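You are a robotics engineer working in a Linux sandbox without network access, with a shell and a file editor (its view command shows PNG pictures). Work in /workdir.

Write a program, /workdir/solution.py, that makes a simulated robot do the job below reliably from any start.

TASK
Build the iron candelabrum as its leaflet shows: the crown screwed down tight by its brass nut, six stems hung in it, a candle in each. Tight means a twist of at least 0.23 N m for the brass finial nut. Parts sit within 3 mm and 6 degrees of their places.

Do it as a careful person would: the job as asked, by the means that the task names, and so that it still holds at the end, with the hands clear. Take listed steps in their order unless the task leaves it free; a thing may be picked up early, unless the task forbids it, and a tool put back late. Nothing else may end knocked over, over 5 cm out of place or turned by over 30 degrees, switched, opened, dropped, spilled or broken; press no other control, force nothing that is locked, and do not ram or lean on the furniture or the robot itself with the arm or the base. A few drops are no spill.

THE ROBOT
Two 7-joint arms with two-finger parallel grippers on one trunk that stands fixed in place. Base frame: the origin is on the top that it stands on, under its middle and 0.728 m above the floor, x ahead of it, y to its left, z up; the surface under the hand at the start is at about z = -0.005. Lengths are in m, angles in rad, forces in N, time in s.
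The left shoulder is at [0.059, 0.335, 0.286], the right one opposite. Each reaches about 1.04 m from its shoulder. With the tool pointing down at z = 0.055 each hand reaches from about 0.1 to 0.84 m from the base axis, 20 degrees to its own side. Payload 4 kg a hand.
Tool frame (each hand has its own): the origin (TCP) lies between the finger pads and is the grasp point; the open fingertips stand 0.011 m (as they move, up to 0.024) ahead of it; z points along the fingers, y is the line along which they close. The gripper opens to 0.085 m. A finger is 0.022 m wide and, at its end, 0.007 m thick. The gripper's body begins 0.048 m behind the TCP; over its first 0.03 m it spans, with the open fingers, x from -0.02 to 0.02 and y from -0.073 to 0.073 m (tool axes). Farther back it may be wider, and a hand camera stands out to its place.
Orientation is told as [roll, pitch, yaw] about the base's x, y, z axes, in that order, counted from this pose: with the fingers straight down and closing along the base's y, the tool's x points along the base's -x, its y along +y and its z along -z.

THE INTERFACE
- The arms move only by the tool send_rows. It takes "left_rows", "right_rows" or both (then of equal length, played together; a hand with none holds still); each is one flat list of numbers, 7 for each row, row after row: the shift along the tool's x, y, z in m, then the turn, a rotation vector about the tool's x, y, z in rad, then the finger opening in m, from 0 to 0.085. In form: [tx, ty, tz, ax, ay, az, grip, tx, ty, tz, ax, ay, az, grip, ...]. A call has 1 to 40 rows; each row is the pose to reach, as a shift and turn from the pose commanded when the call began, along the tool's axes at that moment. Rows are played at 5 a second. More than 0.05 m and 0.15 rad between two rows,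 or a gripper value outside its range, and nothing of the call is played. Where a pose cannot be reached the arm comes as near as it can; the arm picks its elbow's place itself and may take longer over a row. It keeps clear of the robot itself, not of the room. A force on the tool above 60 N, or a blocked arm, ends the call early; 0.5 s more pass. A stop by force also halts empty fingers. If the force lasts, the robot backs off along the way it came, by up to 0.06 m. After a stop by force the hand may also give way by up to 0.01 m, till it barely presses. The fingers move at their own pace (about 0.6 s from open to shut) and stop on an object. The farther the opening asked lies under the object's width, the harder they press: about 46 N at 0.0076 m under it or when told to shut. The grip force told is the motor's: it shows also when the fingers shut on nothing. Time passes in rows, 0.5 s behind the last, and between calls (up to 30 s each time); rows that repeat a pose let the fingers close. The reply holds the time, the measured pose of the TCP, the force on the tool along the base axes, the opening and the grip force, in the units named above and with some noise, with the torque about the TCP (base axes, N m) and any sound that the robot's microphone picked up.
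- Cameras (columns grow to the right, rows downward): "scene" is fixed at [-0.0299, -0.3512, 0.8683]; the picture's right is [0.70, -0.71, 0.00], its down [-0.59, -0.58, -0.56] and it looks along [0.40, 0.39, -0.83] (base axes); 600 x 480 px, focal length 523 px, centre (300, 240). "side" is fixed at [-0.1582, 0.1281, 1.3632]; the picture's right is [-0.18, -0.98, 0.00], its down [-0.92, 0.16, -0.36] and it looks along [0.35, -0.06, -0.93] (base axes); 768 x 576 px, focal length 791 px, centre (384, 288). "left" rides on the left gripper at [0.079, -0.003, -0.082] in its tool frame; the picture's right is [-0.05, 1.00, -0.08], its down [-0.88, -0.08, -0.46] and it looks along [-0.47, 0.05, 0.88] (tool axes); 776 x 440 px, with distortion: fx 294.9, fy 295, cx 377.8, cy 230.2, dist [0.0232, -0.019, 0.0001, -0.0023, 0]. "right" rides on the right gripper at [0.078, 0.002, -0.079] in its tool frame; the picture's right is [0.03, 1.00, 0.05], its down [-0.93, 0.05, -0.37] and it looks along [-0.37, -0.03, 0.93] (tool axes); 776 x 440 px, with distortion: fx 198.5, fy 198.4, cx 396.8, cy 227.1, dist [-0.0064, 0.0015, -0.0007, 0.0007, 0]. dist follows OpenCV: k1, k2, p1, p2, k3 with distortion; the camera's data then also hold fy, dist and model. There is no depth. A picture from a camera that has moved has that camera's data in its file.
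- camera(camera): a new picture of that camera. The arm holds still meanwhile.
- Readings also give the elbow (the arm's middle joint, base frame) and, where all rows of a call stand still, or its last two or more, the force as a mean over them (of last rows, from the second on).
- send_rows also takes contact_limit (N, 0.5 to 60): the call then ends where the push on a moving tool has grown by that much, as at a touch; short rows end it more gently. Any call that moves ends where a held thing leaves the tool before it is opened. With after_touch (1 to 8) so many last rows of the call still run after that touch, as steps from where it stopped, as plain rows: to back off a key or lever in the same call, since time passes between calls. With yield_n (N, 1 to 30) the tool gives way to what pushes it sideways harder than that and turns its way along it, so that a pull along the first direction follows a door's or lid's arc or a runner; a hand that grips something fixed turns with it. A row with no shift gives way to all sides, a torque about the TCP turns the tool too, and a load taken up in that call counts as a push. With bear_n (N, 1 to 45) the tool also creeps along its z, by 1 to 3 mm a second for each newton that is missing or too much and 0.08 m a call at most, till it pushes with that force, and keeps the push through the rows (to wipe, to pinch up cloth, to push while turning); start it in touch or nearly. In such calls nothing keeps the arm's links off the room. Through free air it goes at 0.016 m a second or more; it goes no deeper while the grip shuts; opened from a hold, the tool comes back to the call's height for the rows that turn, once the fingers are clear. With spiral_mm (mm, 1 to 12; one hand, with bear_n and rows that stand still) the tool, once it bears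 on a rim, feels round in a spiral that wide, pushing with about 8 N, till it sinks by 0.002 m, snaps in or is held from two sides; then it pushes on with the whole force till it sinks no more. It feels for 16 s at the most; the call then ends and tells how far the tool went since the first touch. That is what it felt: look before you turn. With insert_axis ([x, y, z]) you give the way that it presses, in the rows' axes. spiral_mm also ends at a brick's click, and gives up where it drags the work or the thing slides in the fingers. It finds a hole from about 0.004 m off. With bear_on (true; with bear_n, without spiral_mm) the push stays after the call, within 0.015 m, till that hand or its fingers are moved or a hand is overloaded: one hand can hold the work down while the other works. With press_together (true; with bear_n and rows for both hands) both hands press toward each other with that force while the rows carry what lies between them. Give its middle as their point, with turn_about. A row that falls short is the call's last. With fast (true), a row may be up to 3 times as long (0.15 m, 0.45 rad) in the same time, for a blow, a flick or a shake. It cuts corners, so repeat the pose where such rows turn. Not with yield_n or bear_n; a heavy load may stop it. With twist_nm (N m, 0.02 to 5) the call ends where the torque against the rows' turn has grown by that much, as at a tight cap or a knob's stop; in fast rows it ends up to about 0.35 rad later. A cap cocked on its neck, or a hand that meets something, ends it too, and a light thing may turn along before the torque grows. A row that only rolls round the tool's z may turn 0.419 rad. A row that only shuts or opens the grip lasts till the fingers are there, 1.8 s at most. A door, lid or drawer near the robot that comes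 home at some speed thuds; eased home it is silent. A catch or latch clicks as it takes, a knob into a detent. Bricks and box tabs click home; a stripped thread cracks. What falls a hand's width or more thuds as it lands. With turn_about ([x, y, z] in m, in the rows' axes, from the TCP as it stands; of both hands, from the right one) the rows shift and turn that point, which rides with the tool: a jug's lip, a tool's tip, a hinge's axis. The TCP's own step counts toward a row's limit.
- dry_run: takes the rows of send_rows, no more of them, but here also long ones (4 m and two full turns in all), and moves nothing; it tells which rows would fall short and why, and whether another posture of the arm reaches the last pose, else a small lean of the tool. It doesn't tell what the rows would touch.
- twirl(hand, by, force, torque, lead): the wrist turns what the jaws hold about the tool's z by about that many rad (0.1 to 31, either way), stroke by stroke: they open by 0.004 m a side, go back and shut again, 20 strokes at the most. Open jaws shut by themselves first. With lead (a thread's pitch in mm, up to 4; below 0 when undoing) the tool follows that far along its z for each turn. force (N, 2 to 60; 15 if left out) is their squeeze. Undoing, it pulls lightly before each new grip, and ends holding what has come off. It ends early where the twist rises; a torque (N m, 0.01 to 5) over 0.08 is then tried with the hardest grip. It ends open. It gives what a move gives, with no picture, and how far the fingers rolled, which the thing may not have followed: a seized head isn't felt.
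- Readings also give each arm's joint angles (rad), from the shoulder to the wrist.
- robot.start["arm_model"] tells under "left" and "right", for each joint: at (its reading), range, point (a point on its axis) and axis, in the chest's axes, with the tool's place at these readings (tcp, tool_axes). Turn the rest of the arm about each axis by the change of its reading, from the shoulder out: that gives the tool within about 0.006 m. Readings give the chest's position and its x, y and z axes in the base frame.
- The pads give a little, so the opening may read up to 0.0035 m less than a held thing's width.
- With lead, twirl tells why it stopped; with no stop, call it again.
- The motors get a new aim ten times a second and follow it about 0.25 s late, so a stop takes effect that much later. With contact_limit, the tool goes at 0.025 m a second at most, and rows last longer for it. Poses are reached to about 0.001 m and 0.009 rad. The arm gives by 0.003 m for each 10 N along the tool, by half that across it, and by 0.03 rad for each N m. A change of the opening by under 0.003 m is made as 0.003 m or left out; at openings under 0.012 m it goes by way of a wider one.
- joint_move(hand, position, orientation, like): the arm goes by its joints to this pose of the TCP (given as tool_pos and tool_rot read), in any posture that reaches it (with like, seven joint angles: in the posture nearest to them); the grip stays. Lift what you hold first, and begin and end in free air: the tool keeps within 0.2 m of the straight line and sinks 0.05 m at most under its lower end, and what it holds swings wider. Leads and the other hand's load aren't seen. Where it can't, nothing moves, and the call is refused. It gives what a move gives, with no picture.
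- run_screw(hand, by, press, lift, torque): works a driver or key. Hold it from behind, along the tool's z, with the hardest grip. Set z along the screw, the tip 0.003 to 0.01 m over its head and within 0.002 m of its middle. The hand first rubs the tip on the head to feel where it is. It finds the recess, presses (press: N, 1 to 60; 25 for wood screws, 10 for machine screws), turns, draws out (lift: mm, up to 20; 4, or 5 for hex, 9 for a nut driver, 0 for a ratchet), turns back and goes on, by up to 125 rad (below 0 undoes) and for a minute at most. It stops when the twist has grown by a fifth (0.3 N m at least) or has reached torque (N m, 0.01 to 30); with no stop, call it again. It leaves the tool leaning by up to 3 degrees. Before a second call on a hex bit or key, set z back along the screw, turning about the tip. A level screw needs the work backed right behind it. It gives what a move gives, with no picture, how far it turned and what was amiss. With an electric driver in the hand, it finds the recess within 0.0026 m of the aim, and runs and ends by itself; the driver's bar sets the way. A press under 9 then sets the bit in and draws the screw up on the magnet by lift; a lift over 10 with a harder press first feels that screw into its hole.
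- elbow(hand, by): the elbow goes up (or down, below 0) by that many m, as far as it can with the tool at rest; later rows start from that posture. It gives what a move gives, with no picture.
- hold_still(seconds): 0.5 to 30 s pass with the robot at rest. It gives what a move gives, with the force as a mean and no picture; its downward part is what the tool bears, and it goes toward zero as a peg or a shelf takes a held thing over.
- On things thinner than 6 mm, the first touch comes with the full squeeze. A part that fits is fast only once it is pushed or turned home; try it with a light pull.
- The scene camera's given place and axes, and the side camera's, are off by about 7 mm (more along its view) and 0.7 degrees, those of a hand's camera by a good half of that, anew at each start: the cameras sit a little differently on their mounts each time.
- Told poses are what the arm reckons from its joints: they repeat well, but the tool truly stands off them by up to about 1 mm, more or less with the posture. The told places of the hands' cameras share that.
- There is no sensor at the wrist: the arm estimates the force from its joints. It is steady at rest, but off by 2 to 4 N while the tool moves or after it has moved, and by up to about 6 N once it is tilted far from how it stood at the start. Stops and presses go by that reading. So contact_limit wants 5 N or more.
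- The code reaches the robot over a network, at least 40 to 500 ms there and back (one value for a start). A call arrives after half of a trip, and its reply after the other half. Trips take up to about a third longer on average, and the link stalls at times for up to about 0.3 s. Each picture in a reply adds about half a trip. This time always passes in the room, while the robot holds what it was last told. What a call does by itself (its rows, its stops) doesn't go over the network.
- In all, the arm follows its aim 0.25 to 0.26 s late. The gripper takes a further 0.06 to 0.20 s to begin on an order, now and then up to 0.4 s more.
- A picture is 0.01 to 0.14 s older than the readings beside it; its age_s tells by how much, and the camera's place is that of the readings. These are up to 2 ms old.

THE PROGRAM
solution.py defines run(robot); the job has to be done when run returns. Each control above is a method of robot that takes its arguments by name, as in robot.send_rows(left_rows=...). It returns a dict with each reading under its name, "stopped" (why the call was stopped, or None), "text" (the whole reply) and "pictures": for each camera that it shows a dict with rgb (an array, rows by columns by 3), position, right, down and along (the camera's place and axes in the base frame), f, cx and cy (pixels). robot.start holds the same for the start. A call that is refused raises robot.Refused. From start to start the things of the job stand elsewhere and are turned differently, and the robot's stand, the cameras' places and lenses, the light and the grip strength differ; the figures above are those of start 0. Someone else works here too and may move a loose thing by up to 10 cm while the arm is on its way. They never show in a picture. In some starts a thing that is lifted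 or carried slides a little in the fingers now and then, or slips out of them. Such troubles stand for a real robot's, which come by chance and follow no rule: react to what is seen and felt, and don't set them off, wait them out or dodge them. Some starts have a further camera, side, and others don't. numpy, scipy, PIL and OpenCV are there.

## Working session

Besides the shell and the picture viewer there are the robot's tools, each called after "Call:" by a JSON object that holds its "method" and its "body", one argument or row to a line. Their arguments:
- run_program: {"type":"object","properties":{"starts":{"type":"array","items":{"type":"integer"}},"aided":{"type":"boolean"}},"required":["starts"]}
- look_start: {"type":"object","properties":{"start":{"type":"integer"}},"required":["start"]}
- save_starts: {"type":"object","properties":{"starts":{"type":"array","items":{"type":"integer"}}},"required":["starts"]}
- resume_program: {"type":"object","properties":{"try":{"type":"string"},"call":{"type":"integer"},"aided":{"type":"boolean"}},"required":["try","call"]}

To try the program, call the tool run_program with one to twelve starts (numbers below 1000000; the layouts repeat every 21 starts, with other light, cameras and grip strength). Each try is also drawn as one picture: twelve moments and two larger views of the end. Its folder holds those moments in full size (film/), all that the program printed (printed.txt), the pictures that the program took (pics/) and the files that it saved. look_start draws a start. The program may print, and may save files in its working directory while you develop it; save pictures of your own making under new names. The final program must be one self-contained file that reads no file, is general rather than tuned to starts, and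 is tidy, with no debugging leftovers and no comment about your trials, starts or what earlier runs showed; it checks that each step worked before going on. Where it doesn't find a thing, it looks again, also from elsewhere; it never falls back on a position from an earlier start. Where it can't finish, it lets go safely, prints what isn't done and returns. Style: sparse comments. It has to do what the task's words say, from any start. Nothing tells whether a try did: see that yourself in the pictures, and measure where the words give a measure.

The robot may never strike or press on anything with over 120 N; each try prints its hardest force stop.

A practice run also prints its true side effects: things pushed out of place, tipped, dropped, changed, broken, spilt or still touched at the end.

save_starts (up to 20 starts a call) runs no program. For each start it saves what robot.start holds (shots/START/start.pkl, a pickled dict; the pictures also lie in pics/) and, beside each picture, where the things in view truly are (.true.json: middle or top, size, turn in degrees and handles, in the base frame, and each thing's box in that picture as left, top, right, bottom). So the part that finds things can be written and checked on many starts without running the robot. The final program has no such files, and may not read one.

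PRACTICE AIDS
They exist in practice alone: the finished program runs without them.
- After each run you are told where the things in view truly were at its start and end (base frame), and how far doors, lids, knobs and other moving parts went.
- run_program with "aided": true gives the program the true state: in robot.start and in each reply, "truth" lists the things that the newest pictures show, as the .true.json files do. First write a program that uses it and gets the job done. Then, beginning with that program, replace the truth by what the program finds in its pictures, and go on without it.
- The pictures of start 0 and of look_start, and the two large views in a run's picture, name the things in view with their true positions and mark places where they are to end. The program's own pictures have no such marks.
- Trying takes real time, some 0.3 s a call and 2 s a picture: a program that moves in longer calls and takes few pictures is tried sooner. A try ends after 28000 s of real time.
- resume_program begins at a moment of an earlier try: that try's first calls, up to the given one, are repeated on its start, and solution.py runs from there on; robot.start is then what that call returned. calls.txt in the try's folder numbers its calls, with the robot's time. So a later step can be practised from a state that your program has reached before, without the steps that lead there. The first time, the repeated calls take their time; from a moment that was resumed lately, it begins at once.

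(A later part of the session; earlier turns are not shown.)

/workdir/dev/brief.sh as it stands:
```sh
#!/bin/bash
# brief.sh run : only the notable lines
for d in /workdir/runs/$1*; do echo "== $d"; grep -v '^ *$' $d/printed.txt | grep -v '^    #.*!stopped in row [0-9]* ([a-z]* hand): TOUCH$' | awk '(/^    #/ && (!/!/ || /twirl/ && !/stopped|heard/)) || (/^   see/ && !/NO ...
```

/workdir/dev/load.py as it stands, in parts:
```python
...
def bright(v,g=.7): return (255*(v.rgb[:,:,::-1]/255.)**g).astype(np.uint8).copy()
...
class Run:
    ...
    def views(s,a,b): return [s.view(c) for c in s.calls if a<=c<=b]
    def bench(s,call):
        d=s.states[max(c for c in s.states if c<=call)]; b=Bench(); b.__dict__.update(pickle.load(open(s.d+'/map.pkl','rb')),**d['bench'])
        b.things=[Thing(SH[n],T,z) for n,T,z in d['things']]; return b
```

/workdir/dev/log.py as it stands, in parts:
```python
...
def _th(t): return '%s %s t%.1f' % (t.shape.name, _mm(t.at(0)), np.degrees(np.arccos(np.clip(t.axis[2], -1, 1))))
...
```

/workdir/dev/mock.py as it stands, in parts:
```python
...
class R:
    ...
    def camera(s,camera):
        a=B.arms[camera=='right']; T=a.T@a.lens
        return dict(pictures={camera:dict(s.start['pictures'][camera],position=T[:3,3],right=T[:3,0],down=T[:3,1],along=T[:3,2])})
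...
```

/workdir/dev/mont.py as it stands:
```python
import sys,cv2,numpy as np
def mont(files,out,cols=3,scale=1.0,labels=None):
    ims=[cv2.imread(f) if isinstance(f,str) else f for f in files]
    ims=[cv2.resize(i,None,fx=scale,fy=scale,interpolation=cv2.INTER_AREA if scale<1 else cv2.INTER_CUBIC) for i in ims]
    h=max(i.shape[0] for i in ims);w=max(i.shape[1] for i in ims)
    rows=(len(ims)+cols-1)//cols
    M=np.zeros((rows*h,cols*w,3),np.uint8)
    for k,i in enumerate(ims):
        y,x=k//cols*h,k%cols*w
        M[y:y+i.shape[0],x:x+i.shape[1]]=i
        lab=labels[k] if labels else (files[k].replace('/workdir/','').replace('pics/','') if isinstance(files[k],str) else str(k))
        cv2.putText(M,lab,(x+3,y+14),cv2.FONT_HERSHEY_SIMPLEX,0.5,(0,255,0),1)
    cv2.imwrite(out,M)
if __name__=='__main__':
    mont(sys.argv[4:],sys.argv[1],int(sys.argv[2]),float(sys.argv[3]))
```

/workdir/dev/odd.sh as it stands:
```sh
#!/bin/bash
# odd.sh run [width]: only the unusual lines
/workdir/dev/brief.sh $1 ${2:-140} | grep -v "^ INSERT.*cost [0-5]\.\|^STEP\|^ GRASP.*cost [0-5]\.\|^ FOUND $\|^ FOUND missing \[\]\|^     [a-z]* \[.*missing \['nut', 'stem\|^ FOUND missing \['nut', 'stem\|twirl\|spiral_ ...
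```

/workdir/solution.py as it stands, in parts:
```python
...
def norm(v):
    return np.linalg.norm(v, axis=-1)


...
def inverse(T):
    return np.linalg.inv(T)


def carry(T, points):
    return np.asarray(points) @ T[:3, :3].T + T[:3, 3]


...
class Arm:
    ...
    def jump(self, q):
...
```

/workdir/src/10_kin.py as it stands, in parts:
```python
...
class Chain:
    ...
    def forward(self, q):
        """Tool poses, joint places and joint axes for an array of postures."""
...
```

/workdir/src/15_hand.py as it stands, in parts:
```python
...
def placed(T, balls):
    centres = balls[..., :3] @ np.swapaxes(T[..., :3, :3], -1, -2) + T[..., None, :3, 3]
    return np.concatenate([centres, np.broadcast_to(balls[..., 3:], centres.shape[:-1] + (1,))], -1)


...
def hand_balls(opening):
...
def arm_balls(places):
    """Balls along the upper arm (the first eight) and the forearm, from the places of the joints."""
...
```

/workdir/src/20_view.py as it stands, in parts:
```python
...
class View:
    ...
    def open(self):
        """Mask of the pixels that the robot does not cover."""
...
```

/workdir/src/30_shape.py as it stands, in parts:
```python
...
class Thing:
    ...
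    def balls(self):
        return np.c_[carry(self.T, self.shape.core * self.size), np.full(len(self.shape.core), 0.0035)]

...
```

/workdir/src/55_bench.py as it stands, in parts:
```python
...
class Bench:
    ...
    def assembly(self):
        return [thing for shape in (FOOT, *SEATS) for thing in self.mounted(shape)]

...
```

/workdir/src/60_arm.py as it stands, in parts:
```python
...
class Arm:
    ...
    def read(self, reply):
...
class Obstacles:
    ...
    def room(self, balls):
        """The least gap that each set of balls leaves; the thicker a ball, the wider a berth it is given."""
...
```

```bash
cd /workdir; for s in 8 10 11 14 18 19 20 21; do dev/odd.sh 022_start$s 125 | head -32; done
```

```text
== /workdir/runs/022_start8
     candle [296.5 -117.2 0.0] t0.6 m0.61 missing [] hints []
 POSTURE off by [-0.19  0.01 -0.2  -0.01  0.02  0.   -0.01]
 LAY nut [255.6 294.0 9.8] t90.0 right cost 5.8 lean 8 w32/50 way [0.0 0.0 60.0]
the candle has moved in the fingers
  askew candle [444.1 101.0 201.1] t1.3 m 0.71 0.46 0.61 0.68  TRUE [0.1 -0.3 -1.2] t1
 POSTURE off by [-0.19  0.01 -0.18 -0.01 -0.01 -0.    0.02]
 POSTURE off by [-0.52  0.02 -0.52 -0.01  0.   -0.   -0.  ]
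 INSPECTED candle [447.0 99.9 201.1] t1.1 slid [3.1 0.0 0.2] m 0.45 0.44 0.44  TRUE [-1.1 0.3 -1.3] t1
 ROUTE left legs 1 len 0.7 hazard 0.0/0.0/0.0 gap 30/7/30 cpu 0.0
 ROUTE left legs 2 len 2.1 hazard 0.0/0.0/0.0 gap 27/7/26 cpu 0.1
 POSTURE off by [ 0.15 -0.    0.16  0.   -0.01  0.    0.01]
The candelabrum is built.
END t1119 cpu57 calls 432 pics 118
== /workdir/runs/022_start10
     candle [154.4 14.8 0.8] t0.2 m0.67 missing [] hints []
 ROUTE right legs 4 len 2.9 hazard 0.0/0.5/0.0 gap 30/4/30 cpu 1.1
 POSTURE off by [ 1.45  0.17 -0.22 -0.01  1.19  0.57 -0.88]
 LAY nut [454.6 271.6 10.6] t90.0 right cost 5.9 lean 7 w31/49 way [0.0 0.0 60.0]
 INSERT stem [242.0 190.8 53.4] t0.0 left cost 7.5 lean 74 w25/43 way [-0.0 -0.0 81.8]
 LAY stem [454.6 207.2 -1.2] t75.6 left cost 4.3 lean 16 w4/22 way [0.0 0.0 60.0]
 INSERT stem [352.0 171.6 53.2] t0.0 left cost 6.4 lean 44 w25/43 way [-0.0 -0.0 81.8]
 ROUTE left legs 2 len 0.9 hazard 0.0/0.0/0.0 gap 30/5/30 cpu 0.2
 POSTURE off by [-0.17  0.01 -0.19 -0.    0.01  0.   -0.01]
 POSTURE off by [-0.18  0.   -0.17 -0.   -0.01 -0.    0.01]
 POSTURE off by [-0.29  0.01 -0.29 -0.01  0.    0.   -0.  ]
 POSTURE off by [ 0.18 -0.    0.18  0.    0.    0.   -0.  ]
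The candelabrum is built.
END t1123 cpu69 calls 423 pics 113
== /workdir/runs/022_start11
     candle [296.5 -24.2 5.1] t0.3 m0.62 missing [] hints []
 POSTURE off by [ 0.15 -0.01  0.14  0.01  0.01 -0.01 -0.01]
 ROUTE left legs 1 len 0.7 hazard 0.0/0.0/0.0 gap 30/8/30 cpu 0.0
 ROUTE right legs 2 len 3.0 hazard 0.0/0.0/0.0 gap 30/3/30 cpu 0.3
 INSERT nut [406.6 197.7 147.2] t0.0 right cost 8.9 lean 74 w32/40 way [0.0 0.0 10.1]
 ROUTE right legs 2 len 1.7 hazard 0.0/0.0/0.0 gap 30/7/30 cpu 0.4
 INSERT stem [483.4 287.0 61.2] t0.0 right cost 6.4 lean 44 w26/43 way [0.0 0.0 86.0]
 LAY stem [100.1 177.9 3.0] t75.6 right cost 4.7 lean 8 w27/45 way [0.0 0.0 60.0]
The candelabrum is built.
END t1028 cpu67 calls 418 pics 114
== /workdir/runs/022_start14
     candle [218.0 -65.8 -2.1] t0.5 m0.63 missing [] hints []
   see foot [333.7 27.7 -7.4] t0.0 moved [-2.3 1.3 -0.0] m0.13 n1 NOT SEEN  TRUE [53.3 70.3 0.4] t0
the foot is not where it should be
 ROUTE left legs 4 len 3.6 hazard 0.0/0.0/0.0 gap 30/5/30 cpu 0.8
no free way for the left arm
 ROUTE left legs 4 len 2.7 hazard 0.0/0.0/0.0 gap 14/5/30 cpu 0.9
     foot [387.9 98.1 -7.4] t0.0 m0.76 missing [] hints []
 INSERT stem [387.2 -5.6 47.7] t0.0 left cost 7.8 lean 74 w24/40 way [0.0 0.0 76.4]
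 POSTURE off by [ 0.17 -0.    0.17  0.   -0.    0.    0.  ]
 POSTURE off by [-0.43  0.01 -0.45 -0.01  0.02 -0.01 -0.01]
 INSERT stem [388.0 201.8 47.7] t0.0 right cost 7.6 lean 59 w24/40 way [0.0 0.0 76.4]
 POSTURE off by [-0.28  0.01 -0.27 -0.01 -0.01  0.    0.01]
The candelabrum is built.
END t980 cpu63 calls 396 pics 111
== /workdir/runs/022_start18
     candle [316.9 -316.5 0.4] t0.6 m0.57 missing [] hints []
 LAY nut [277.5 135.5 9.8] t90.0 right cost 6.8 lean 3 w29/47 way [0.0 0.0 60.0]
 INSERT stem [306.4 -173.7 50.8] t0.0 right cost 7.7 lean 75 w24/42 way [-0.0 0.0 78.0]
 LAY stem [368.1 131.1 -1.4] t75.6 right cost 4.9 lean 20 w4/22 way [0.0 0.0 60.0]
 ROUTE left legs 1 len 0.2 hazard 0.0/0.0/0.0 gap 30/7/30 cpu 0.0
 POSTURE off by [-0.46  0.01 -0.47 -0.01  0.01 -0.   -0.01]
 POSTURE off by [ 0.16 -0.01  0.15  0.    0.01  0.   -0.01]
The candelabrum is built.
END t998 cpu69 calls 411 pics 113
== /workdir/runs/022_start19
     candle [292.1 -118.3 -2.1] t0.4 m0.63 missing [] hints []
 LAY stem [85.0 167.2 -4.1] t75.6 right cost 4.6 lean 14 w4/22 way [0.0 0.0 60.0]
 LAY candle [140.6 -138.4 -7.7] t0.0 left cost 1.8 lean 0 w19/37 way [0.0 0.0 60.0]
  REFUSED joint_move it found no way there; nothing moved {'hand': 'right', 'position': [0.613, 0.061, 0.489], 'orientation':
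 INSERT nut [341.2 12.5 131.1] t0.0 right cost 10.4 lean 75 w30/38 way [0.0 -0.0 9.7]
 LAY stem [210.0 342.2 -4.1] t75.6 right cost 4.3 lean 15 w25/43 way [0.0 0.0 60.0]
 GRASP stem [559.6 -225.2 -3.6] t75.5 right cost 9.0 lean 20 w5/22 way [11.7 2.7 3.0]
 ROUTE right legs 2 len 1.6 hazard 0.0/4.8/4.8 gap 30/21/21 cpu 1.0
 LAY stem [210.0 342.2 -4.1] t75.6 right cost 5.7 lean 14 w4/22 way [0.0 0.0 60.0]
the stem has moved in the fingers
  askew stem [213.2 342.0 48.1] t74.6 m 0.64 0.41 0.50 0.55  TRUE [-2.1 -1.1 4.3] t70
 INSPECTED stem [211.9 340.4 50.6] t73.1 slid [2.1 -0.9 -2.7] m 0.50 0.51 0.51  TRUE [-0.4 0.5 -0.6] t70
 LAY stem [260.0 392.2 -4.1] t75.6 right cost 4.8 lean 16 w4/22 way [0.0 0.0 60.0]
 ROUTE right legs 2 len 1.1 hazard 0.0/0.0/0.0 gap 30/4/30 cpu 0.3
 INSERT stem [396.0 -82.5 50.2] t0.0 right cost 6.1 lean 44 w24/42 way [0.0 -0.0 80.8]
the stem has moved in the fingers
  askew stem [393.3 -68.3 158.7] t9.5 m 0.70 0.42 0.52 0.59  TRUE [-1.1 3.2 0.1] t11
      4 no free way for the left arm
 INSPECTED stem [392.2 -65.1 159.2] t10.3 slid [1.6 -0.2 -2.9] m 0.53 0.53 0.53  TRUE [-0.2 0.7 -0.3] t11
 POSTURE off by [-0.3   0.01 -0.3  -0.01 -0.    0.    0.  ]
 POSTURE off by [-0.19  0.   -0.19 -0.   -0.01 -0.    0.02]
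 POSTURE off by [ 0.16 -0.    0.18 -0.   -0.01  0.    0.01]
The candelabrum is built.
END t1254 cpu97 calls 468 pics 128
== /workdir/runs/022_start20
     candle [193.0 -81.3 5.4] t0.3 m0.63 missing [] hints []
 GRASP nut [103.4 228.1 16.8] t90.7 right cost 13.1 lean 21 w33/51 way [0.0 0.0 110.0]
 ROUTE right legs 2 len 3.4 hazard 0.0/0.6/0.6 gap 30/4/30 cpu 0.3
 INSERT nut [252.6 68.8 149.3] t0.0 right cost 9.2 lean 75 w33/41 way [0.0 0.0 10.2]
 POSTURE off by [-0.28  0.01 -0.29 -0.01  0.01  0.   -0.01]
    #198 send_ r t668 [503.0 -364.2 86.2] F [-0. -4.  2.] w0.0 contact_limit=15 !stopped in row 9 (right hand): the held thin
the stem slipped out of the right hand
     stem [501.4 -248.1 2.6] t75.8 m0.68 missing [] hints []
 INSERT stem [252.7 187.8 62.0] t0.0 right cost 9.0 lean 59 w27/45 way [0.0 0.0 87.2]
 LAY stem [196.6 339.0 3.3] t75.6 right cost 4.4 lean 21 w5/23 way [0.0 0.0 60.0]
   see stem [197.6 340.1 3.3] t75.6 moved [3.5 0.4 0.1] m0.22 n1 NOT SEEN  TRUE [-11.4 7.1 -0.1] t76
the stem is not where it should be
 POSTURE off by [ 0.24 -0.01  0.24  0.01  0.   -0.    0.  ]
     stem [195.6 341.1 3.7] t75.9 m0.62 missing [] hints []
 INSERT stem [150.1 128.1 61.6] t0.0 left cost 6.0 lean 45 w27/45 way [0.0 0.0 87.2]
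the stem has moved in the fingers
  askew stem [150.0 131.9 175.3] t1.0 m 0.79 0.07 0.18 0.17  TRUE [40.0 10.2 17.2] t53
 INSPECTED stem [147.3 131.4 188.5] t2.6 slid [10.9 0.3 -7.8] m 0.19 0.19 0.20  TRUE [39.0 10.2 4.0] t53
   see stem [150.3 9.0 61.6] t0.3 moved [-2.2 1.8 -0.2] m0.12 n2 NOT SEEN  TRUE [10.5 -64.8 0.9] t19
   see stem [253.6 187.3 61.9] t0.5 moved [0.9 -0.5 0.2] m0.18 n2 NOT SEEN  TRUE [-29.3 -53.7 56.7] t23
 FOUND missing ['stem'] hints ['[233.1 -107.3 80.1]']
   see foot [253.2 68.6 -0.8] t0.0 moved [-0.9 1.8 -1.0] m0.18 n4 NOT SEEN  TRUE [-14.2 -30.6 17.6] t16
 FOUND missing ['foot', 'crown', 'nut', 'stem'] hints []
 FOUND missing ['foot', 'crown', 'nut', 'stem'] hints ['[219.9 -603.5 12.4]']
 FOUND missing ['foot', 'crown', 'nut', 'stem'] hints ['[191.8 -559.2 21.1]']
 FOUND missing ['foot', 'crown', 'nut', 'stem'] hints ['[188.8 -555.1 31.9]']
 POSTURE off by [ 0.56 -0.02  0.56  0.02  0.01 -0.01 -0.  ]
 FOUND missing ['foot', 'crown', 'nut', 'stem'] hints ['[393.6 -274.3 62.1]']
 FOUND missing ['foot', 'crown', 'nut', 'stem'] hints ['[228.9 71.1 31.3]']
 LAY stem [196.6 339.0 3.3] t75.6 left cost 5.5 lean 33 w28/46 way [0.0 0.0 60.0]
the stem has moved in the fingers
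== /workdir/runs/022_start21
 POSTURE off by [ 0.38 -0.01  0.39  0.01 -0.01  0.    0.01]
     candle [291.8 -118.2 1.3] t0.1 m0.63 missing [] hints []
 LAY nut [165.9 142.5 11.4] t90.0 right cost 7.2 lean 8 w32/50 way [0.0 0.0 60.0]
 ROUTE right legs 2 len 3.2 hazard 0.0/0.0/0.0 gap 30/4/30 cpu 0.2
 ROUTE left legs 1 len 0.6 hazard 0.0/0.0/0.0 gap 30/9/30 cpu 0.0
 POSTURE off by [ 0.17 -0.01  0.19  0.   -0.01 -0.    0.02]
 INSERT stem [449.8 -73.0 57.0] t0.0 right cost 7.0 lean 59 w26/45 way [-0.0 0.0 85.4]
 POSTURE off by [-0.4   0.01 -0.39 -0.01 -0.   -0.    0.  ]
 ROUTE left legs 2 len 0.6 hazard 0.0/0.0/0.0 gap 30/7/30 cpu 0.1
 ROUTE left legs 2 len 0.8 hazard 0.0/0.0/0.0 gap 30/7/30 cpu 0.2
The candelabrum is built.
END t1016 cpu65 calls 398 pics 109
```

```bash
cd /workdir && grep -n "" runs/022_start20/printed.txt | sed -n '/stem \[195.6 341.1 3.7\]/,/FOUND missing \[.foot/p' | cut -c1-150 | head -60; dev/odd.sh 022_start20 125 | tail -n +32 | grep -v "POSTURE\|ROUTE" | head -40
```

```text
311:     stem [195.6 341.1 3.7] t75.9 m0.62 missing [] hints []
312:STEP at call 264 t858 cpu73 [1, 1, 5, 0]
313: GRASP stem [195.6 341.1 3.7] t75.9 left cost 1.0 lean 30 w27/45 way [0.0 0.0 110.0]
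314:    #265 send_ l t863 [353.2 396.2 262.2] F [0. 0. 0.] w45.2
315:    #266 joint l t867 [280.8 471.2 109.6] F [ 1. -1.  1.] w45.2
316:   see stem [195.5 341.2 3.4] t75.7 moved [-0.1 0.2 -0.3] m0.76 n1   TRUE [-0.4 -1.3 -0.0] t76
317:    #268 send_ l t871 [269.8 452.9 74.9] F [ 2. -2. -0.] w45.2 contact_limit=8
318:   see stem [195.6 341.4 3.2] t75.6 moved [0.1 0.1 -0.2] m0.79 n2   TRUE [-0.4 -1.5 0.0] t76
319:    #270 send_ l t874 [260.7 438.7 45.4] F [ 2. -1.  0.] w45.2 contact_limit=8
320:    #271 send_ l t876 [260.9 438.9 45.5] F [ 2. -2.  1.] w27.2
321:    #272 send_ l t882 [261.4 439.5 154.8] F [ 2. -1.  0.] w27.2 contact_limit=15
322:    #273 joint l t892 [161.6 131.9 299.5] F [-0.  5. -0.] w28.0
323: INSERT stem [150.1 128.1 61.6] t0.0 left cost 6.0 lean 45 w27/45 way [0.0 0.0 87.2]
324:the stem has moved in the fingers
325:  askew stem [150.0 131.9 175.3] t1.0 m 0.79 0.07 0.18 0.17  TRUE [40.0 10.2 17.2] t53
326:    #275 send_ l t894 [161.3 131.8 299.5] F [-1.  5. -0.] w28.0
327:    #276 joint r t898 [369.4 -356.0 377.1] F [ 2. -3.  2.] w85.3
328:    #277 joint r t902 [212.4 23.1 354.5] F [ 1. -3.  2.] w85.3
329:    #279 joint r t908 [198.2 22.5 363.0] F [-1. -2.  3.] w85.3
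330: INSPECTED stem [147.3 131.4 188.5] t2.6 slid [10.9 0.3 -7.8] m 0.19 0.19 0.20  TRUE [39.0 10.2 4.0] t53
331:   see stem [150.3 9.0 61.6] t0.3 moved [-2.2 1.8 -0.2] m0.12 n2 NOT SEEN  TRUE [10.5 -64.8 0.9] t19
332:   see stem [253.6 187.3 61.9] t0.5 moved [0.9 -0.5 0.2] m0.18 n2 NOT SEEN  TRUE [-29.3 -53.7 56.7] t23
333: FOUND missing ['stem'] hints ['[233.1 -107.3 80.1]']
334:    #282 joint r t918 [206.7 -95.9 251.4] F [ 2. -3.  2.] w85.3
335:    #284 joint r t924 [207.4 -108.5 251.4] F [ 2. -2.  1.] w85.3
336:    #286 joint r t929 [315.3 -209.6 194.2] F [ 0. -2.  2.] w85.3
337:    #288 joint r t934 [323.2 -103.0 227.8] F [-1. -2.  3.] w85.3
338:   see foot [253.2 68.6 -0.8] t0.0 moved [-0.9 1.8 -1.0] m0.18 n4 NOT SEEN  TRUE [-14.2 -30.6 17.6] t16
339:   see rack [365.0 -196.8 -1.1] t0.0 moved [0.1 0.3 -0.4] m0.68 n4  
340:   see strip [195.9 -210.8 -1.8] t0.0 moved [0.0 -0.1 -1.2] m0.69 n4  
341:   see candle [197.6 -288.8 4.6] t0.4 moved [0.4 -0.1 -0.7] m0.57 n3   TRUE [-0.5 0.1 0.4] t0
342:   see candle [196.3 -236.9 4.9] t0.4 moved [-0.2 -0.4 -0.1] m0.58 n4   TRUE [-0.4 -0.9 0.0] t0
343:   see candle [195.4 -185.2 4.5] t0.2 moved [-0.0 -0.2 -0.6] m0.62 n4   TRUE [-0.4 -0.7 0.4] t0
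344:   see candle [194.6 -133.5 4.8] t0.3 moved [0.5 -0.1 -0.6] m0.50 n4   TRUE [-0.4 -0.6 0.2] t0
345:   see candle [193.9 -81.9 4.3] t0.7 moved [0.9 -0.6 -1.1] m0.42 n4   TRUE [-0.5 -0.7 0.7] t0
346: FOUND missing ['foot', 'crown', 'nut', 'stem'] hints []
the stem has moved in the fingers
  askew stem [197.0 338.4 62.4] t75.4 m 0.00 0.23 0.24 0.24  TRUE [-7.6 -2.3 36.6] t126
 INSPECTED stem [197.1 343.0 82.2] t86.7 slid [-8.3 -1.4 -18.2] m 0.16 0.15 0.17  TRUE [-10.3 -6.7 28.4] t126
 LAY stem [252.1 316.0 3.3] t75.6 left cost 4.7 lean 30 w26/45 way [0.0 0.0 60.0]
the stem has moved in the fingers
  askew stem [252.3 315.7 63.5] t75.6 m 0.17 0.18 0.17 0.23  TRUE [12.5 -17.4 22.7] t111
 INSPECTED stem [260.3 288.4 74.6] t86.1 slid [-30.5 -0.2 -1.7] m 0.18 0.18 0.21  TRUE [9.7 8.4 21.3] t111
 LAY stem [277.1 241.0 3.3] t75.6 left cost 4.3 lean 25 w26/45 way [0.0 0.0 60.0]
the stem did not come to lie on the table
     stem [467.7 242.1 112.7] t162.0 m0.41 missing ['foot', 'crown', 'nut', 'stem'] hints ['[229.2 70.5 31.2]']
   see stem [467.7 242.1 112.7] t162.0 moved [-1.0 -2.4 -0.2] m0.23 n2 NOT SEEN  TRUE [-161.3 60.2 44.8] t100
     stem [347.4 54.4 61.2] t0.4 m0.63 missing [] hints []
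 LAY stem [196.6 339.0 3.3] t75.6 left cost 4.6 lean 25 w26/45 way [0.0 0.0 60.0]
the stem did not come to lie on the table
 LAY stem [196.6 525.2 3.3] t75.6 left cost 5.7 lean 21 w26/45 way [0.0 0.0 60.0]
the stem did not come to lie on the table
 LAY stem [173.5 394.6 3.3] t75.6 left cost 5.3 lean 21 w26/45 way [0.0 0.0 60.0]
the stem has moved in the fingers
  askew stem [173.5 394.9 62.9] t75.4 m 0.71 0.22 0.27 0.25  TRUE [4.9 8.2 24.1] t101
 INSPECTED stem [175.8 398.7 69.7] t77.7 slid [0.9 -1.3 -7.8] m 0.17 0.18 0.17  TRUE [2.1 5.7 19.7] t101
 LAY stem [173.5 469.6 3.3] t75.6 left cost 5.4 lean 20 w26/45 way [0.0 0.0 60.0]
the stem has moved in the fingers
  askew stem [173.5 469.7 63.7] t75.7 m 0.65 0.26 0.26 0.34  TRUE [0.9 6.4 19.6] t98
 INSPECTED stem [174.2 483.5 107.0] t98.1 slid [-5.4 1.6 -45.0] m 0.20 0.20 0.60  TRUE [-0.6 0.1 -0.6] t98
 LAY stem [252.1 316.0 3.3] t75.6 left cost 6.2 lean 29 w26/45 way [0.0 0.0 60.0]
   see stem [252.7 316.2 3.3] t75.6 moved [-2.9 -2.8 -0.2] m0.19 n1 NOT SEEN  TRUE [10.3 -0.9 -0.1] t76
the stem is not where it should be
     stem [256.3 316.3 3.8] t75.9 m0.61 missing [] hints []
 INSERT stem [110.6 86.2 61.7] t0.0 left cost 6.8 lean 45 w27/45 way [0.0 0.0 87.2]
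The candelabrum is built.
END t1971 cpu251 calls 645 pics 194
```

```bash
cd /workdir && ls runs/022_start20/film; sed -n '270,275p' runs/022_start20/calls.txt | cut -c1-400; cat > /tmp/pre20.py <<'E'
r0=S.plan_route
def pr(arm,goal,ob,hz,rng):
    r_=r0(arm,goal,ob,hz,rng)
    if arm.load:
        print(np.round(r_,2)); Q=np.linspace(r_[0],r_[-1],21); T,P,_=arm.chain.forward(Q)
        for t,p in zip(T,P): print(np.round(t[:3,3]*1e3),'tip',np.round((t@arm.load.T)[:3,3]*1e3),'gap %.0f %.0f %.0f'%(1e3*ob.room(placed(t,arm.load.balls())),1e3*ob.room(placed(t,hand_balls(.027))),1e3*ob.room(arm_balls(p))))
        print([S._th(t) for t in B.bench.assembly()]); sys.exit()
    return r_
S.plan_route=pr
E
PRE="$(cat /tmp/pre20.py)" python dev/mock.py 022_start20 264 2>&1 | grep -v "#"; cat > /tmp/t.py <<'E'
exec(open('/workdir/dev/load.py').read())
R=Run('022_start20'); mont([bright(v) for v in R.views(273,281)],'/workdir/v/a.png',2,.8)
E
python /tmp/t.py
```

```text
00_0s.png
01_58s.png
02_103s.png
03_165s.png
04_234s.png
05_467s.png
06_653s.png
07_902s.png
08_1265s.png
09_1490s.png
10_1741s.png
11_1971s.png
270 874.1 s send_rows
271 875.9 s send_rows
272 881.7 s send_rows
273 892.0 s joint_move
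274 892.5 s camera
275 894.0 s send_rows
STEP at call 264 t0 cpu1 [1, 1, 5, 0]
 GRASP stem [195.6 341.1 3.7] t75.9 left cost 1.0 lean 30 w27/45 way [0.0 0.0 110.0]
[[-0.71  0.44 -0.01  2.03 -0.15  1.2  -0.19]
 [ 0.47  0.23  0.    1.94 -0.44  1.64  2.63]]
[260. 439. 155.] tip [196. 341. 114.] gap 30 30 30
[267. 423. 162.] tip [190. 334. 121.] gap 30 30 30
[273. 406. 168.] tip [184. 329. 127.] gap 30 30 30
[278. 388. 175.] tip [180. 325. 132.] gap 30 30 30
[281. 371. 181.] tip [176. 322. 136.] gap 30 30 30
[284. 353. 188.] tip [174. 319. 139.] gap 30 30 30
[284. 335. 195.] tip [173. 316. 142.] gap 30 30 30
[284. 317. 202.] tip [174. 313. 144.] gap 30 30 30
[282. 299. 209.] tip [175. 308. 145.] gap 30 30 30
[278. 281. 216.] tip [178. 303. 146.] gap 30 30 30
[274. 264. 223.] tip [181. 295. 146.] gap 30 30 30
[268. 247. 230.] tip [184. 286. 147.] gap 30 30 30
[260. 230. 237.] tip [187. 275. 147.] gap 22 30 30
[252. 215. 245.] tip [190. 261. 148.] gap 21 30 30
[242. 200. 252.] tip [191. 246. 149.] gap 28 30 30
[231. 185. 260.] tip [190. 229. 150.] gap 30 30 30
[219. 172. 267.] tip [188. 210. 153.] gap 30 30 30
[206. 160. 275.] tip [183. 190. 157.] gap 30 30 30
[192. 149. 283.] tip [175. 169. 161.] gap 30 30 30
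[177. 139. 291.] tip [164. 148. 167.] gap 26 30 30
[162. 130. 299.] tip [150. 128. 175.] gap 30 30 30
['foot [253.2 68.6 -0.8] t0.0', 'crown [253.2 68.6 128.3] t0.0', 'nut [252.5 68.8 140.4] t0.0', 'stem [356.3 9.3 61.7] t0.4', 'stem [356.1 128.8 61.8] t0.3', 'stem [253.1 -50.2 61.7] t0.3', 'stem [150.3 9.0 61.6] t0.3', 'stem [253.6 187.3 61.9] t0.5']
```

View /workdir/v/a.png

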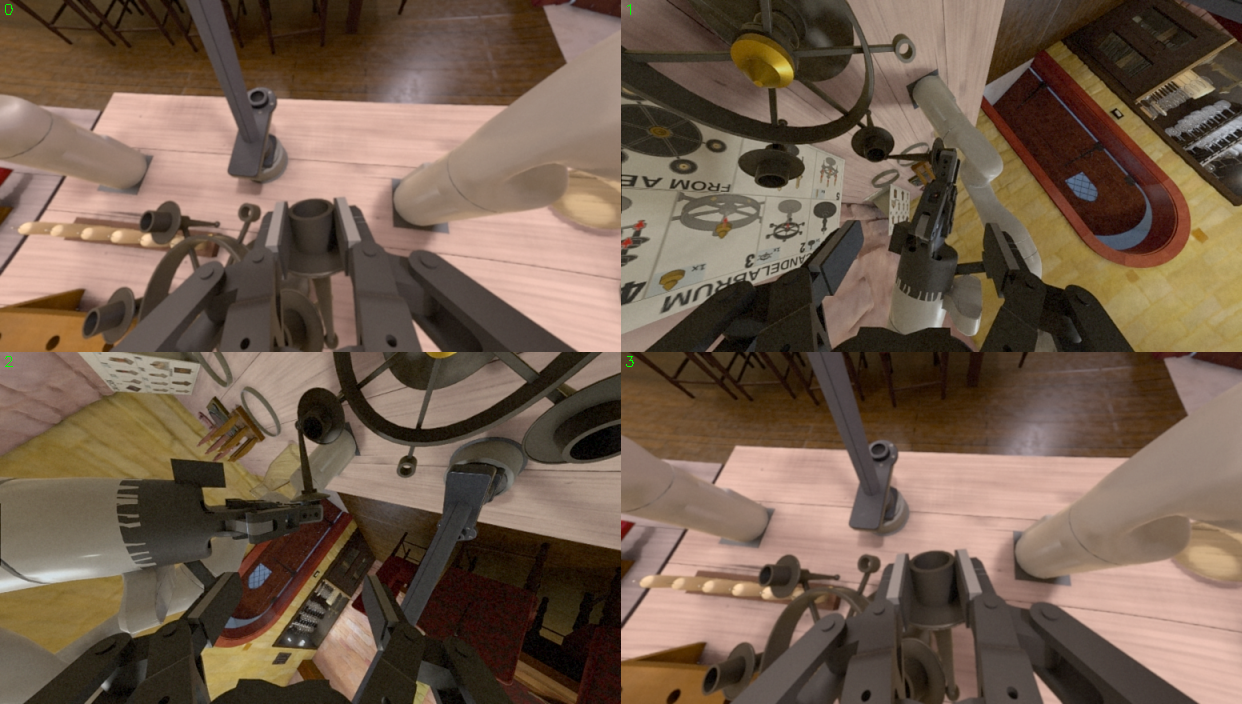

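```bash
cd /workdir && cat src/*.py > solution.py && cat >> solution.py <<'E'

def run(robot):
    robot.start = dict(robot.start, pictures={h: robot.camera(camera=h)['pictures'][h] for h in ('left',)})
    a = Arm(robot, 'left'); print(np.round(a.q, 2), robot.start['t'])
    a.jump(np.array([0.47, 0.23, 0, 1.94, -0.44, 1.64, 2.63])); print(a.reply['text'])
    print([(x['centre'], x['tilt']) for x in robot.camera(camera='left')['truth'] if 'stem' in x['name']])
E
```

```text
(no output)
```

Call:
{"method": "resume_program", "body": {
  "try": "022_start20",
  "call": 272,
  "aided": true
}}

```text
start 20: the program ran to its end; ended at 893 s after 3 calls; force stops 0; side effects: cb stem3 is still touched; picture: runs/023_start20/film.png
truly, at the start (base frame, m): candelabrum foot middle [0.252, 0.068, 0.077], turned 158.0 degrees; iron crown ring middle [0.268, 0.45, 0.013], turned -86.0 degrees; iron candle stem middle [0.326, -0.124, 0.074], turned -89.0 degrees; thin dinner candle middle [0.193, -0.082, 0.054], turned -89.0 degrees; iron candle stem middle [0.328, -0.198, 0.074], turned -89.0 degrees; thin dinner candle middle [0.194, -0.134, 0.054], turned -89.0 degrees; iron candle stem middle [0.329, -0.273, 0.074], turned -89.0 degrees; thin dinner candle middle [0.195, -0.186, 0.054], turned -89.0 degrees; iron candle stem middle [0.459, -0.146, 0.018], turned 171.0 degrees; thin dinner candle middle [0.196, -0.238, 0.054], turned -89.0 degrees; iron candle stem middle [0.402, -0.197, 0.074], turned -89.0 degrees; thin dinner candle middle [0.197, -0.289, 0.054], turned -89.0 degrees; iron candle stem middle [0.501, -0.319, 0.018], turned -35.0 degrees; thin dinner candle middle [0.198, -0.341, 0.054], turned -89.0 degrees; brass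 finial nut middle [0.081, 0.221, 0.015], turned -159.0 degrees; framed grape picture middle [0.57, -0.545, 0.084], turned 1.0 degrees
truly, at the end (base frame, m): candelabrum foot middle [0.245, 0.037, 0.097], turned 171.0 degrees; iron crown ring middle [0.252, 0.017, 0.16], turned -78.0 degrees; iron candle stem middle [0.362, -0.01, 0.117], turned -31.0 degrees; thin dinner candle middle [0.193, -0.082, 0.054], turned -89.0 degrees; iron candle stem middle [0.338, 0.101, 0.155], turned -31.0 degrees; thin dinner candle middle [0.194, -0.134, 0.054], turned -89.0 degrees; iron candle stem middle [0.161, -0.055, 0.122], turned 27.0 degrees; thin dinner candle middle [0.195, -0.186, 0.054], turned -89.0 degrees; iron candle stem middle [0.188, 0.141, 0.252], turned 51.0 degrees; thin dinner candle middle [0.196, -0.238, 0.054], turned -89.0 degrees; iron candle stem middle [0.273, -0.087, 0.101], turned -62.0 degrees; thin dinner candle middle [0.197, -0.289, 0.054], turned -89.0 degrees; iron candle stem middle [0.226, 0.135, 0.178], turned 17.0 degrees; thin dinner candle middle [0.198, -0.341, 0.054], turned -89.0 degrees; brass finial nut middle [0.253, 0.01, 0.18], turned 25.0 degrees; turned oak post middle [-0.024, -0.592, 0.072], turned -89.0 degrees
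[-0.7   0.44  0.01  2.03 -0.16  1.2  -0.18] 881.7
t: 892.5
left_tool_pos: [0.1599, 0.1318, 0.2996]
left_tool_rot: [0.025, 0.785, 0.2]
left_ft_force: [-0.1, 5.8, 0.7]
left_moment: [0.85, -0.3, 0.39]
left_gripper_width: 0.028
left_grasp_force: 34.7
left_joint angles: [0.407, 0.23, -0.075, 1.941, -0.428, 1.634, 2.587]
left_elbow: [0.1501, 0.297, 0.6958]
right_tool_pos: [0.0146, -0.5962, 0.4555]
right_tool_rot: [0.0, 0.004, 1.402]
right_ft_force: [1.3, -1.5, 3.6]
right_moment: [0.28, 0.16, 0.02]
right_gripper_width: 0.0853
right_grasp_force: 0.0
right_joint angles: [-1.698, -0.094, 0.04, 1.473, 0.005, 1.761, -0.002]
right_elbow: [0.06, -0.2899, 0.705]
chest position: [-0.0001, -0.0001, 0.2856]
chest axes: [[1.0, 0.0, 0.0], [0.0, 1.0, 0.0], [0.0, 0.0, 1.0]]
[([0.362, -0.01, 0.117], 19), ([0.339, 0.101, 0.155], 19), ([0.16, -0.055, 0.122], 19), ([0.188, 0.141, 0.252], 53), ([0.273, -0.087, 0.101], 19), ([0.227, 0.135, 0.178], 24)]
```

View /workdir/runs/023_start20/film.png

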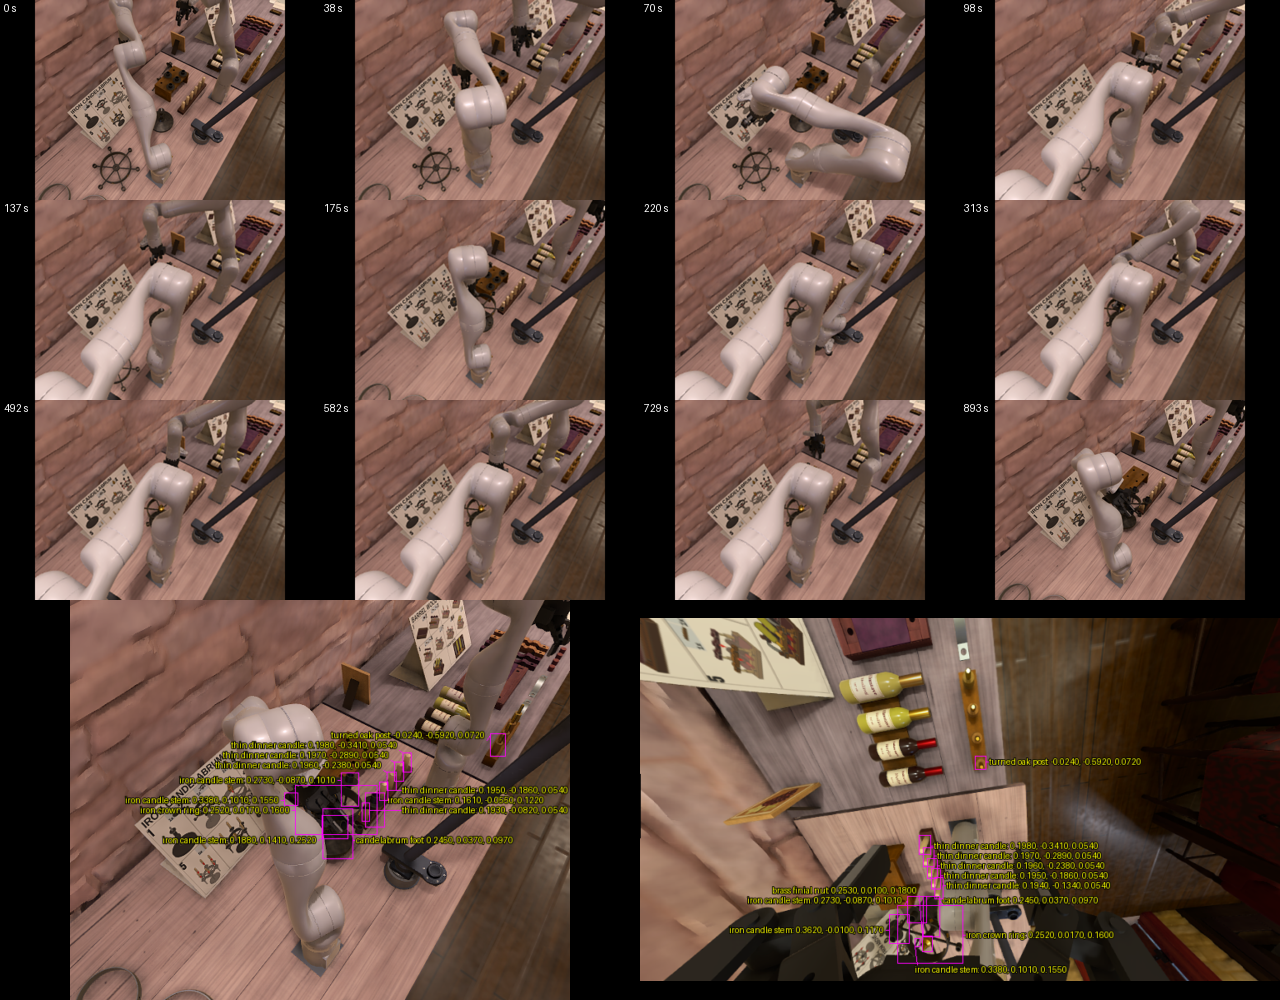

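```bash
cd /workdir && cat src/*.py > solution.py && cat >> solution.py <<'E'

def run(robot):
    robot.start = dict(robot.start, pictures={h: robot.camera(camera=h)['pictures'][h] for h in ('left',)})
    a = Arm(robot, 'left')
    for q in np.linspace(a.q, [0.47, 0.23, 0, 1.94, -0.44, 1.64, 2.63], 8):
        a.jump(q)
        x = min([x for x in robot.camera(camera='left')['truth'] if 'stem' in x['name']], key=lambda x: norm(x['centre'] - a.T[:3, 3]))
        print(a.reply['t'], np.round(a.T[:3, 3] * 1e3), np.round(1e3 * carry(inverse(a.T), x['centre'])), x['tilt'])
E
```

```text
(no output)
```

Call:
{"method": "resume_program", "body": {
  "try": "022_start20",
  "call": 272,
  "aided": true
}}

```text
start 20: the program ran to its end; ended at 904 s after 17 calls; force stops 0; side effects: cb stem3 is still touched; picture: runs/024_start20/film.png
truly, at the start (base frame, m): candelabrum foot middle [0.252, 0.068, 0.077], turned 158.0 degrees; iron crown ring middle [0.268, 0.45, 0.013], turned -86.0 degrees; iron candle stem middle [0.326, -0.124, 0.074], turned -89.0 degrees; thin dinner candle middle [0.193, -0.082, 0.054], turned -89.0 degrees; iron candle stem middle [0.328, -0.198, 0.074], turned -89.0 degrees; thin dinner candle middle [0.194, -0.134, 0.054], turned -89.0 degrees; iron candle stem middle [0.329, -0.273, 0.074], turned -89.0 degrees; thin dinner candle middle [0.195, -0.186, 0.054], turned -89.0 degrees; iron candle stem middle [0.459, -0.146, 0.018], turned 171.0 degrees; thin dinner candle middle [0.196, -0.238, 0.054], turned -89.0 degrees; iron candle stem middle [0.402, -0.197, 0.074], turned -89.0 degrees; thin dinner candle middle [0.197, -0.289, 0.054], turned -89.0 degrees; iron candle stem middle [0.501, -0.319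, 0.018], turned -35.0 degrees; thin dinner candle middle [0.198, -0.341, 0.054], turned -89.0 degrees; brass finial nut middle [0.081, 0.221, 0.015], turned -159.0 degrees; framed grape picture middle [0.57, -0.545, 0.084], turned 1.0 degrees
truly, at the end (base frame, m): candelabrum foot middle [0.252, 0.068, 0.077], turned 158.0 degrees; iron crown ring middle [0.253, 0.068, 0.143], turned -90.0 degrees; iron candle stem middle [0.356, 0.009, 0.121], turned -45.0 degrees; thin dinner candle middle [0.193, -0.082, 0.054], turned -89.0 degrees; iron candle stem middle [0.356, 0.128, 0.121], turned -45.0 degrees; thin dinner candle middle [0.194, -0.134, 0.054], turned -89.0 degrees; iron candle stem middle [0.15, 0.008, 0.121], turned 15.0 degrees; thin dinner candle middle [0.195, -0.186, 0.054], turned -89.0 degrees; iron candle stem middle [0.149, 0.127, 0.233], turned 32.0 degrees; thin dinner candle middle [0.196, -0.238, 0.054], turned -89.0 degrees; iron candle stem middle [0.253, -0.051, 0.121], turned -75.0 degrees; thin dinner candle middle [0.197, -0.289, 0.054], turned -89.0 degrees; iron candle stem middle [0.253, 0.187, 0.121], turned 2.0 degrees; thin dinner candle middle [0.198, -0.341, 0.054], turned -89.0 degrees; brass finial nut middle [0.252, 0.068, 0.165], turned 14.0 degrees; turned oak post middle [-0.024, -0.592, 0.072], turned -89.0 degrees
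883.4 [262. 440. 155.] [-38.  -1.  55.] 76
886.2 [279. 390. 173.] [-38.  -0.  55.] 75
889.1 [286. 339. 192.] [-39.  -1.  54.] 70
892.1 [280. 287. 213.] [-38.  -1.  55.] 61
895.0 [265. 239. 233.] [-39.   0.  55.] 49
897.9 [239. 194. 255.] [-39.  -1.  56.] 34
900.8 [203. 157. 277.] [-39.  -1.  55.] 17
903.6 [160. 130. 300.] [-39.  -0.  55.] 1
```

```bash
cd /workdir && cat src/*.py > solution.py && cat >> solution.py <<'E'

def run(robot):
    import pickle
    a = Arm(robot, 'left'); rng = np.random.default_rng(0); out = []
    def go(q):
        q0, t0 = a.q, a.reply['t']
        try: a.jump(np.array(q))
        except Trouble: return
        out.append((q0, np.array(q), a.q, a.reply['t'] - t0))
    A, B = np.array([-0.7, 0.44, 0.01, 2.03, -0.16, 1.2, -0.18]), np.array([0.47, 0.23, 0, 1.94, -0.44, 1.64, 2.63])
    for q in (B, B, A, B, B): go(q)
    H = np.array([-0.5, 0, 0, 1.4, 0, 1.5, 0])
    go(H)
    for j, d in ((6, 1), (6, 2.8), (0, -1), (4, 1), (5, -1), (3, -0.6)):
        go(H + d * np.eye(7)[j]); go(H)
    for k in range(40):
        go(H + rng.uniform(-1, 1, 7) * (0.8, 0.15, 0.2, 0.3, 0.8, 0.4, 2.7) * rng.uniform(.3, 1))
    pickle.dump((out, a.chain.__dict__), open('jm.pkl', 'wb'))
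E
cat src/10_kin.py
```

```text
# ---------------------------------------------------------------- arm kinematics

def turns_about(axis, angles):
    K = np.cross(np.eye(3), axis)
    angles = np.asarray(angles)[..., None, None]
    return np.eye(3) + np.sin(angles) * K + (1 - np.cos(angles)) * (K @ K)


class Chain:
    """One arm, from the model that the robot tells."""

    def __init__(self, model, chest):
        self.axes, self.points = [], []
        back = chest.copy()
        for axis, point, at in zip(unit(model['axis']), np.array(model['point']), model['at']):
            self.axes.append(back[:3, :3] @ axis)
            self.points.append(carry(back, point))
            back = back @ turned(np.eye(4), -at * axis, point)
        self.home = back @ pose(np.array(model['tool_axes']).T, model['tcp'])
        self.low, self.high = np.array(model['range']).T
        self.signs = np.sign(np.sum(self.axes, axis=1))
        self.shoulder = np.array([*self.points[0][:2], self.points[1][2]])
        self.upper, self.fore, self.hand = np.diff([p[2] for p in self.points[1::2]] + [self.home[2, 3]])

    def forward(self, q):
        """Tool poses, joint places and joint axes for an array of postures."""
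        q = np.asarray(q)
        R, p = np.broadcast_to(np.eye(3), q.shape[:-1] + (3, 3)), np.zeros(q.shape[:-1] + (3,))
        places, axes = [], []
        for j, (axis, point) in enumerate(zip(self.axes, self.points)):
            places.append(R @ point + p)
            axes.append(R @ axis)
            R = R @ turns_about(axis, q[..., j])
            p = places[-1] - R @ point
        T = np.zeros(q.shape[:-1] + (4, 4))
        T[..., :3, :3], T[..., :3, 3], T[..., 3, 3] = R, p, 1
        return T @ self.home, np.stack(places, -2), np.stack(axes, -2)

    def margin(self, q):
        return np.minimum(q - self.low, self.high - q)

    def postures(self, T, swivels=(0, -0.4, 0.4, -0.8, 0.8)):
        """Rough postures that put the tool at T, with the elbow swung by these angles from its top."""
        reach = T[:3, 3] - self.hand * T[:3, 2] - self.shoulder
        span = norm(reach)
        bend = (span ** 2 - self.upper ** 2 - self.fore ** 2) / (2 * self.upper * self.fore)
        if abs(bend) >= 1:
            return np.zeros((0, 7))
        q4, out = np.arccos(bend), reach / span
        top = unit(EZ - out[2] * out)
        swivels = np.asarray(swivels, float)[:, None]
        side = np.cos(swivels) * top + np.sin(swivels) * np.cross(out, top)
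        lift = np.arctan2(self.fore * np.sin(q4), self.upper + self.fore * bend)
        z, y = np.cos(lift) * out + np.sin(lift) * side, np.cross(side, out)
        upper = np.stack([np.cross(y, z), y, z], -1)
        wrist = np.swapaxes(upper @ rot(EY * q4), 1, 2) @ T[:3, :3] @ self.home[:3, :3].T

        def zyz(R, s):
            return np.stack([np.arctan2(s * R[:, 1, 2], s * R[:, 0, 2]), s * np.arccos(np.clip(R[:, 2, 2], -1, 1)),
                             np.arctan2(s * R[:, 2, 1], -s * R[:, 2, 0])], -1)

        q = self.signs * np.vstack([np.hstack([zyz(upper, a), np.full((len(z), 1), q4), zyz(wrist, b)])
                                    for a in (1, -1) for b in (1, -1)])
        return q[self.margin(q).min(axis=1) > 0]

    def solve(self, T, q):
        """The posture next to q that puts the tool at T, or None."""
        for _ in range(12):
            now, places, axes = self.forward(q)
            error = np.r_[T[:3, 3] - now[:3, 3], 0.3 * cv2.Rodrigues(T[:3, :3] @ now[:3, :3].T)[0].ravel()]
            if norm(error) < 3e-4:
                return q
            J = np.hstack([np.cross(axes, now[:3, 3] - places), 0.3 * axes]).T
            step = J.T @ np.linalg.solve(J @ J.T + 1e-5 * np.eye(6), error)
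            q = q + step * min(1, 0.4 / abs(step).max())
        return None
```

Call:
{"method": "run_program", "body": {
  "starts": [20],
  "aided": true
}}

```text
start 20: the program ran to its end; ended at 283 s after 58 calls; force stops 0; side effects: none; picture: runs/025_start20/film.png
truly, at the start (base frame, m): candelabrum foot middle [0.252, 0.068, 0.077], turned 158.0 degrees; iron crown ring middle [0.268, 0.45, 0.013], turned -86.0 degrees; iron candle stem middle [0.326, -0.124, 0.074], turned -89.0 degrees; thin dinner candle middle [0.193, -0.082, 0.054], turned -89.0 degrees; iron candle stem middle [0.328, -0.198, 0.074], turned -89.0 degrees; thin dinner candle middle [0.194, -0.134, 0.054], turned -89.0 degrees; iron candle stem middle [0.329, -0.273, 0.074], turned -89.0 degrees; thin dinner candle middle [0.195, -0.186, 0.054], turned -89.0 degrees; iron candle stem middle [0.459, -0.146, 0.018], turned 171.0 degrees; thin dinner candle middle [0.196, -0.238, 0.054], turned -89.0 degrees; iron candle stem middle [0.402, -0.197, 0.074], turned -89.0 degrees; thin dinner candle middle [0.197, -0.289, 0.054], turned -89.0 degrees; iron candle stem middle [0.501, -0.319, 0.018], turned -35.0 degrees; thin dinner candle middle [0.198, -0.341, 0.054], turned -89.0 degrees; brass finial nut middle [0.081, 0.221, 0.015], turned -159.0 degrees; framed grape picture middle [0.57, -0.545, 0.084], turned 1.0 degrees
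truly, at the end (base frame, m): candelabrum foot middle [0.252, 0.068, 0.077], turned 158.0 degrees; iron crown ring middle [0.268, 0.45, 0.013], turned -86.0 degrees; iron candle stem middle [0.326, -0.124, 0.074], turned -89.0 degrees; thin dinner candle middle [0.193, -0.082, 0.054], turned -89.0 degrees; iron candle stem middle [0.328, -0.198, 0.074], turned -89.0 degrees; thin dinner candle middle [0.194, -0.134, 0.054], turned -89.0 degrees; iron candle stem middle [0.329, -0.273, 0.074], turned -89.0 degrees; thin dinner candle middle [0.195, -0.186, 0.054], turned -89.0 degrees; iron candle stem middle [0.459, -0.146, 0.018], turned 171.0 degrees; thin dinner candle middle [0.196, -0.238, 0.054], turned -89.0 degrees; iron candle stem middle [0.402, -0.197, 0.074], turned -89.0 degrees; thin dinner candle middle [0.197, -0.289, 0.054], turned -89.0 degrees; iron candle stem middle [0.501, -0.319, 0.018], turned -35.0 degrees; thin dinner candle middle [0.198, -0.341, 0.054], turned -89.0 degrees; brass finial nut middle [0.081, 0.221, 0.015], turned -159.0 degrees; framed grape picture middle [0.57, -0.545, 0.084], turned 1.0 degrees
```

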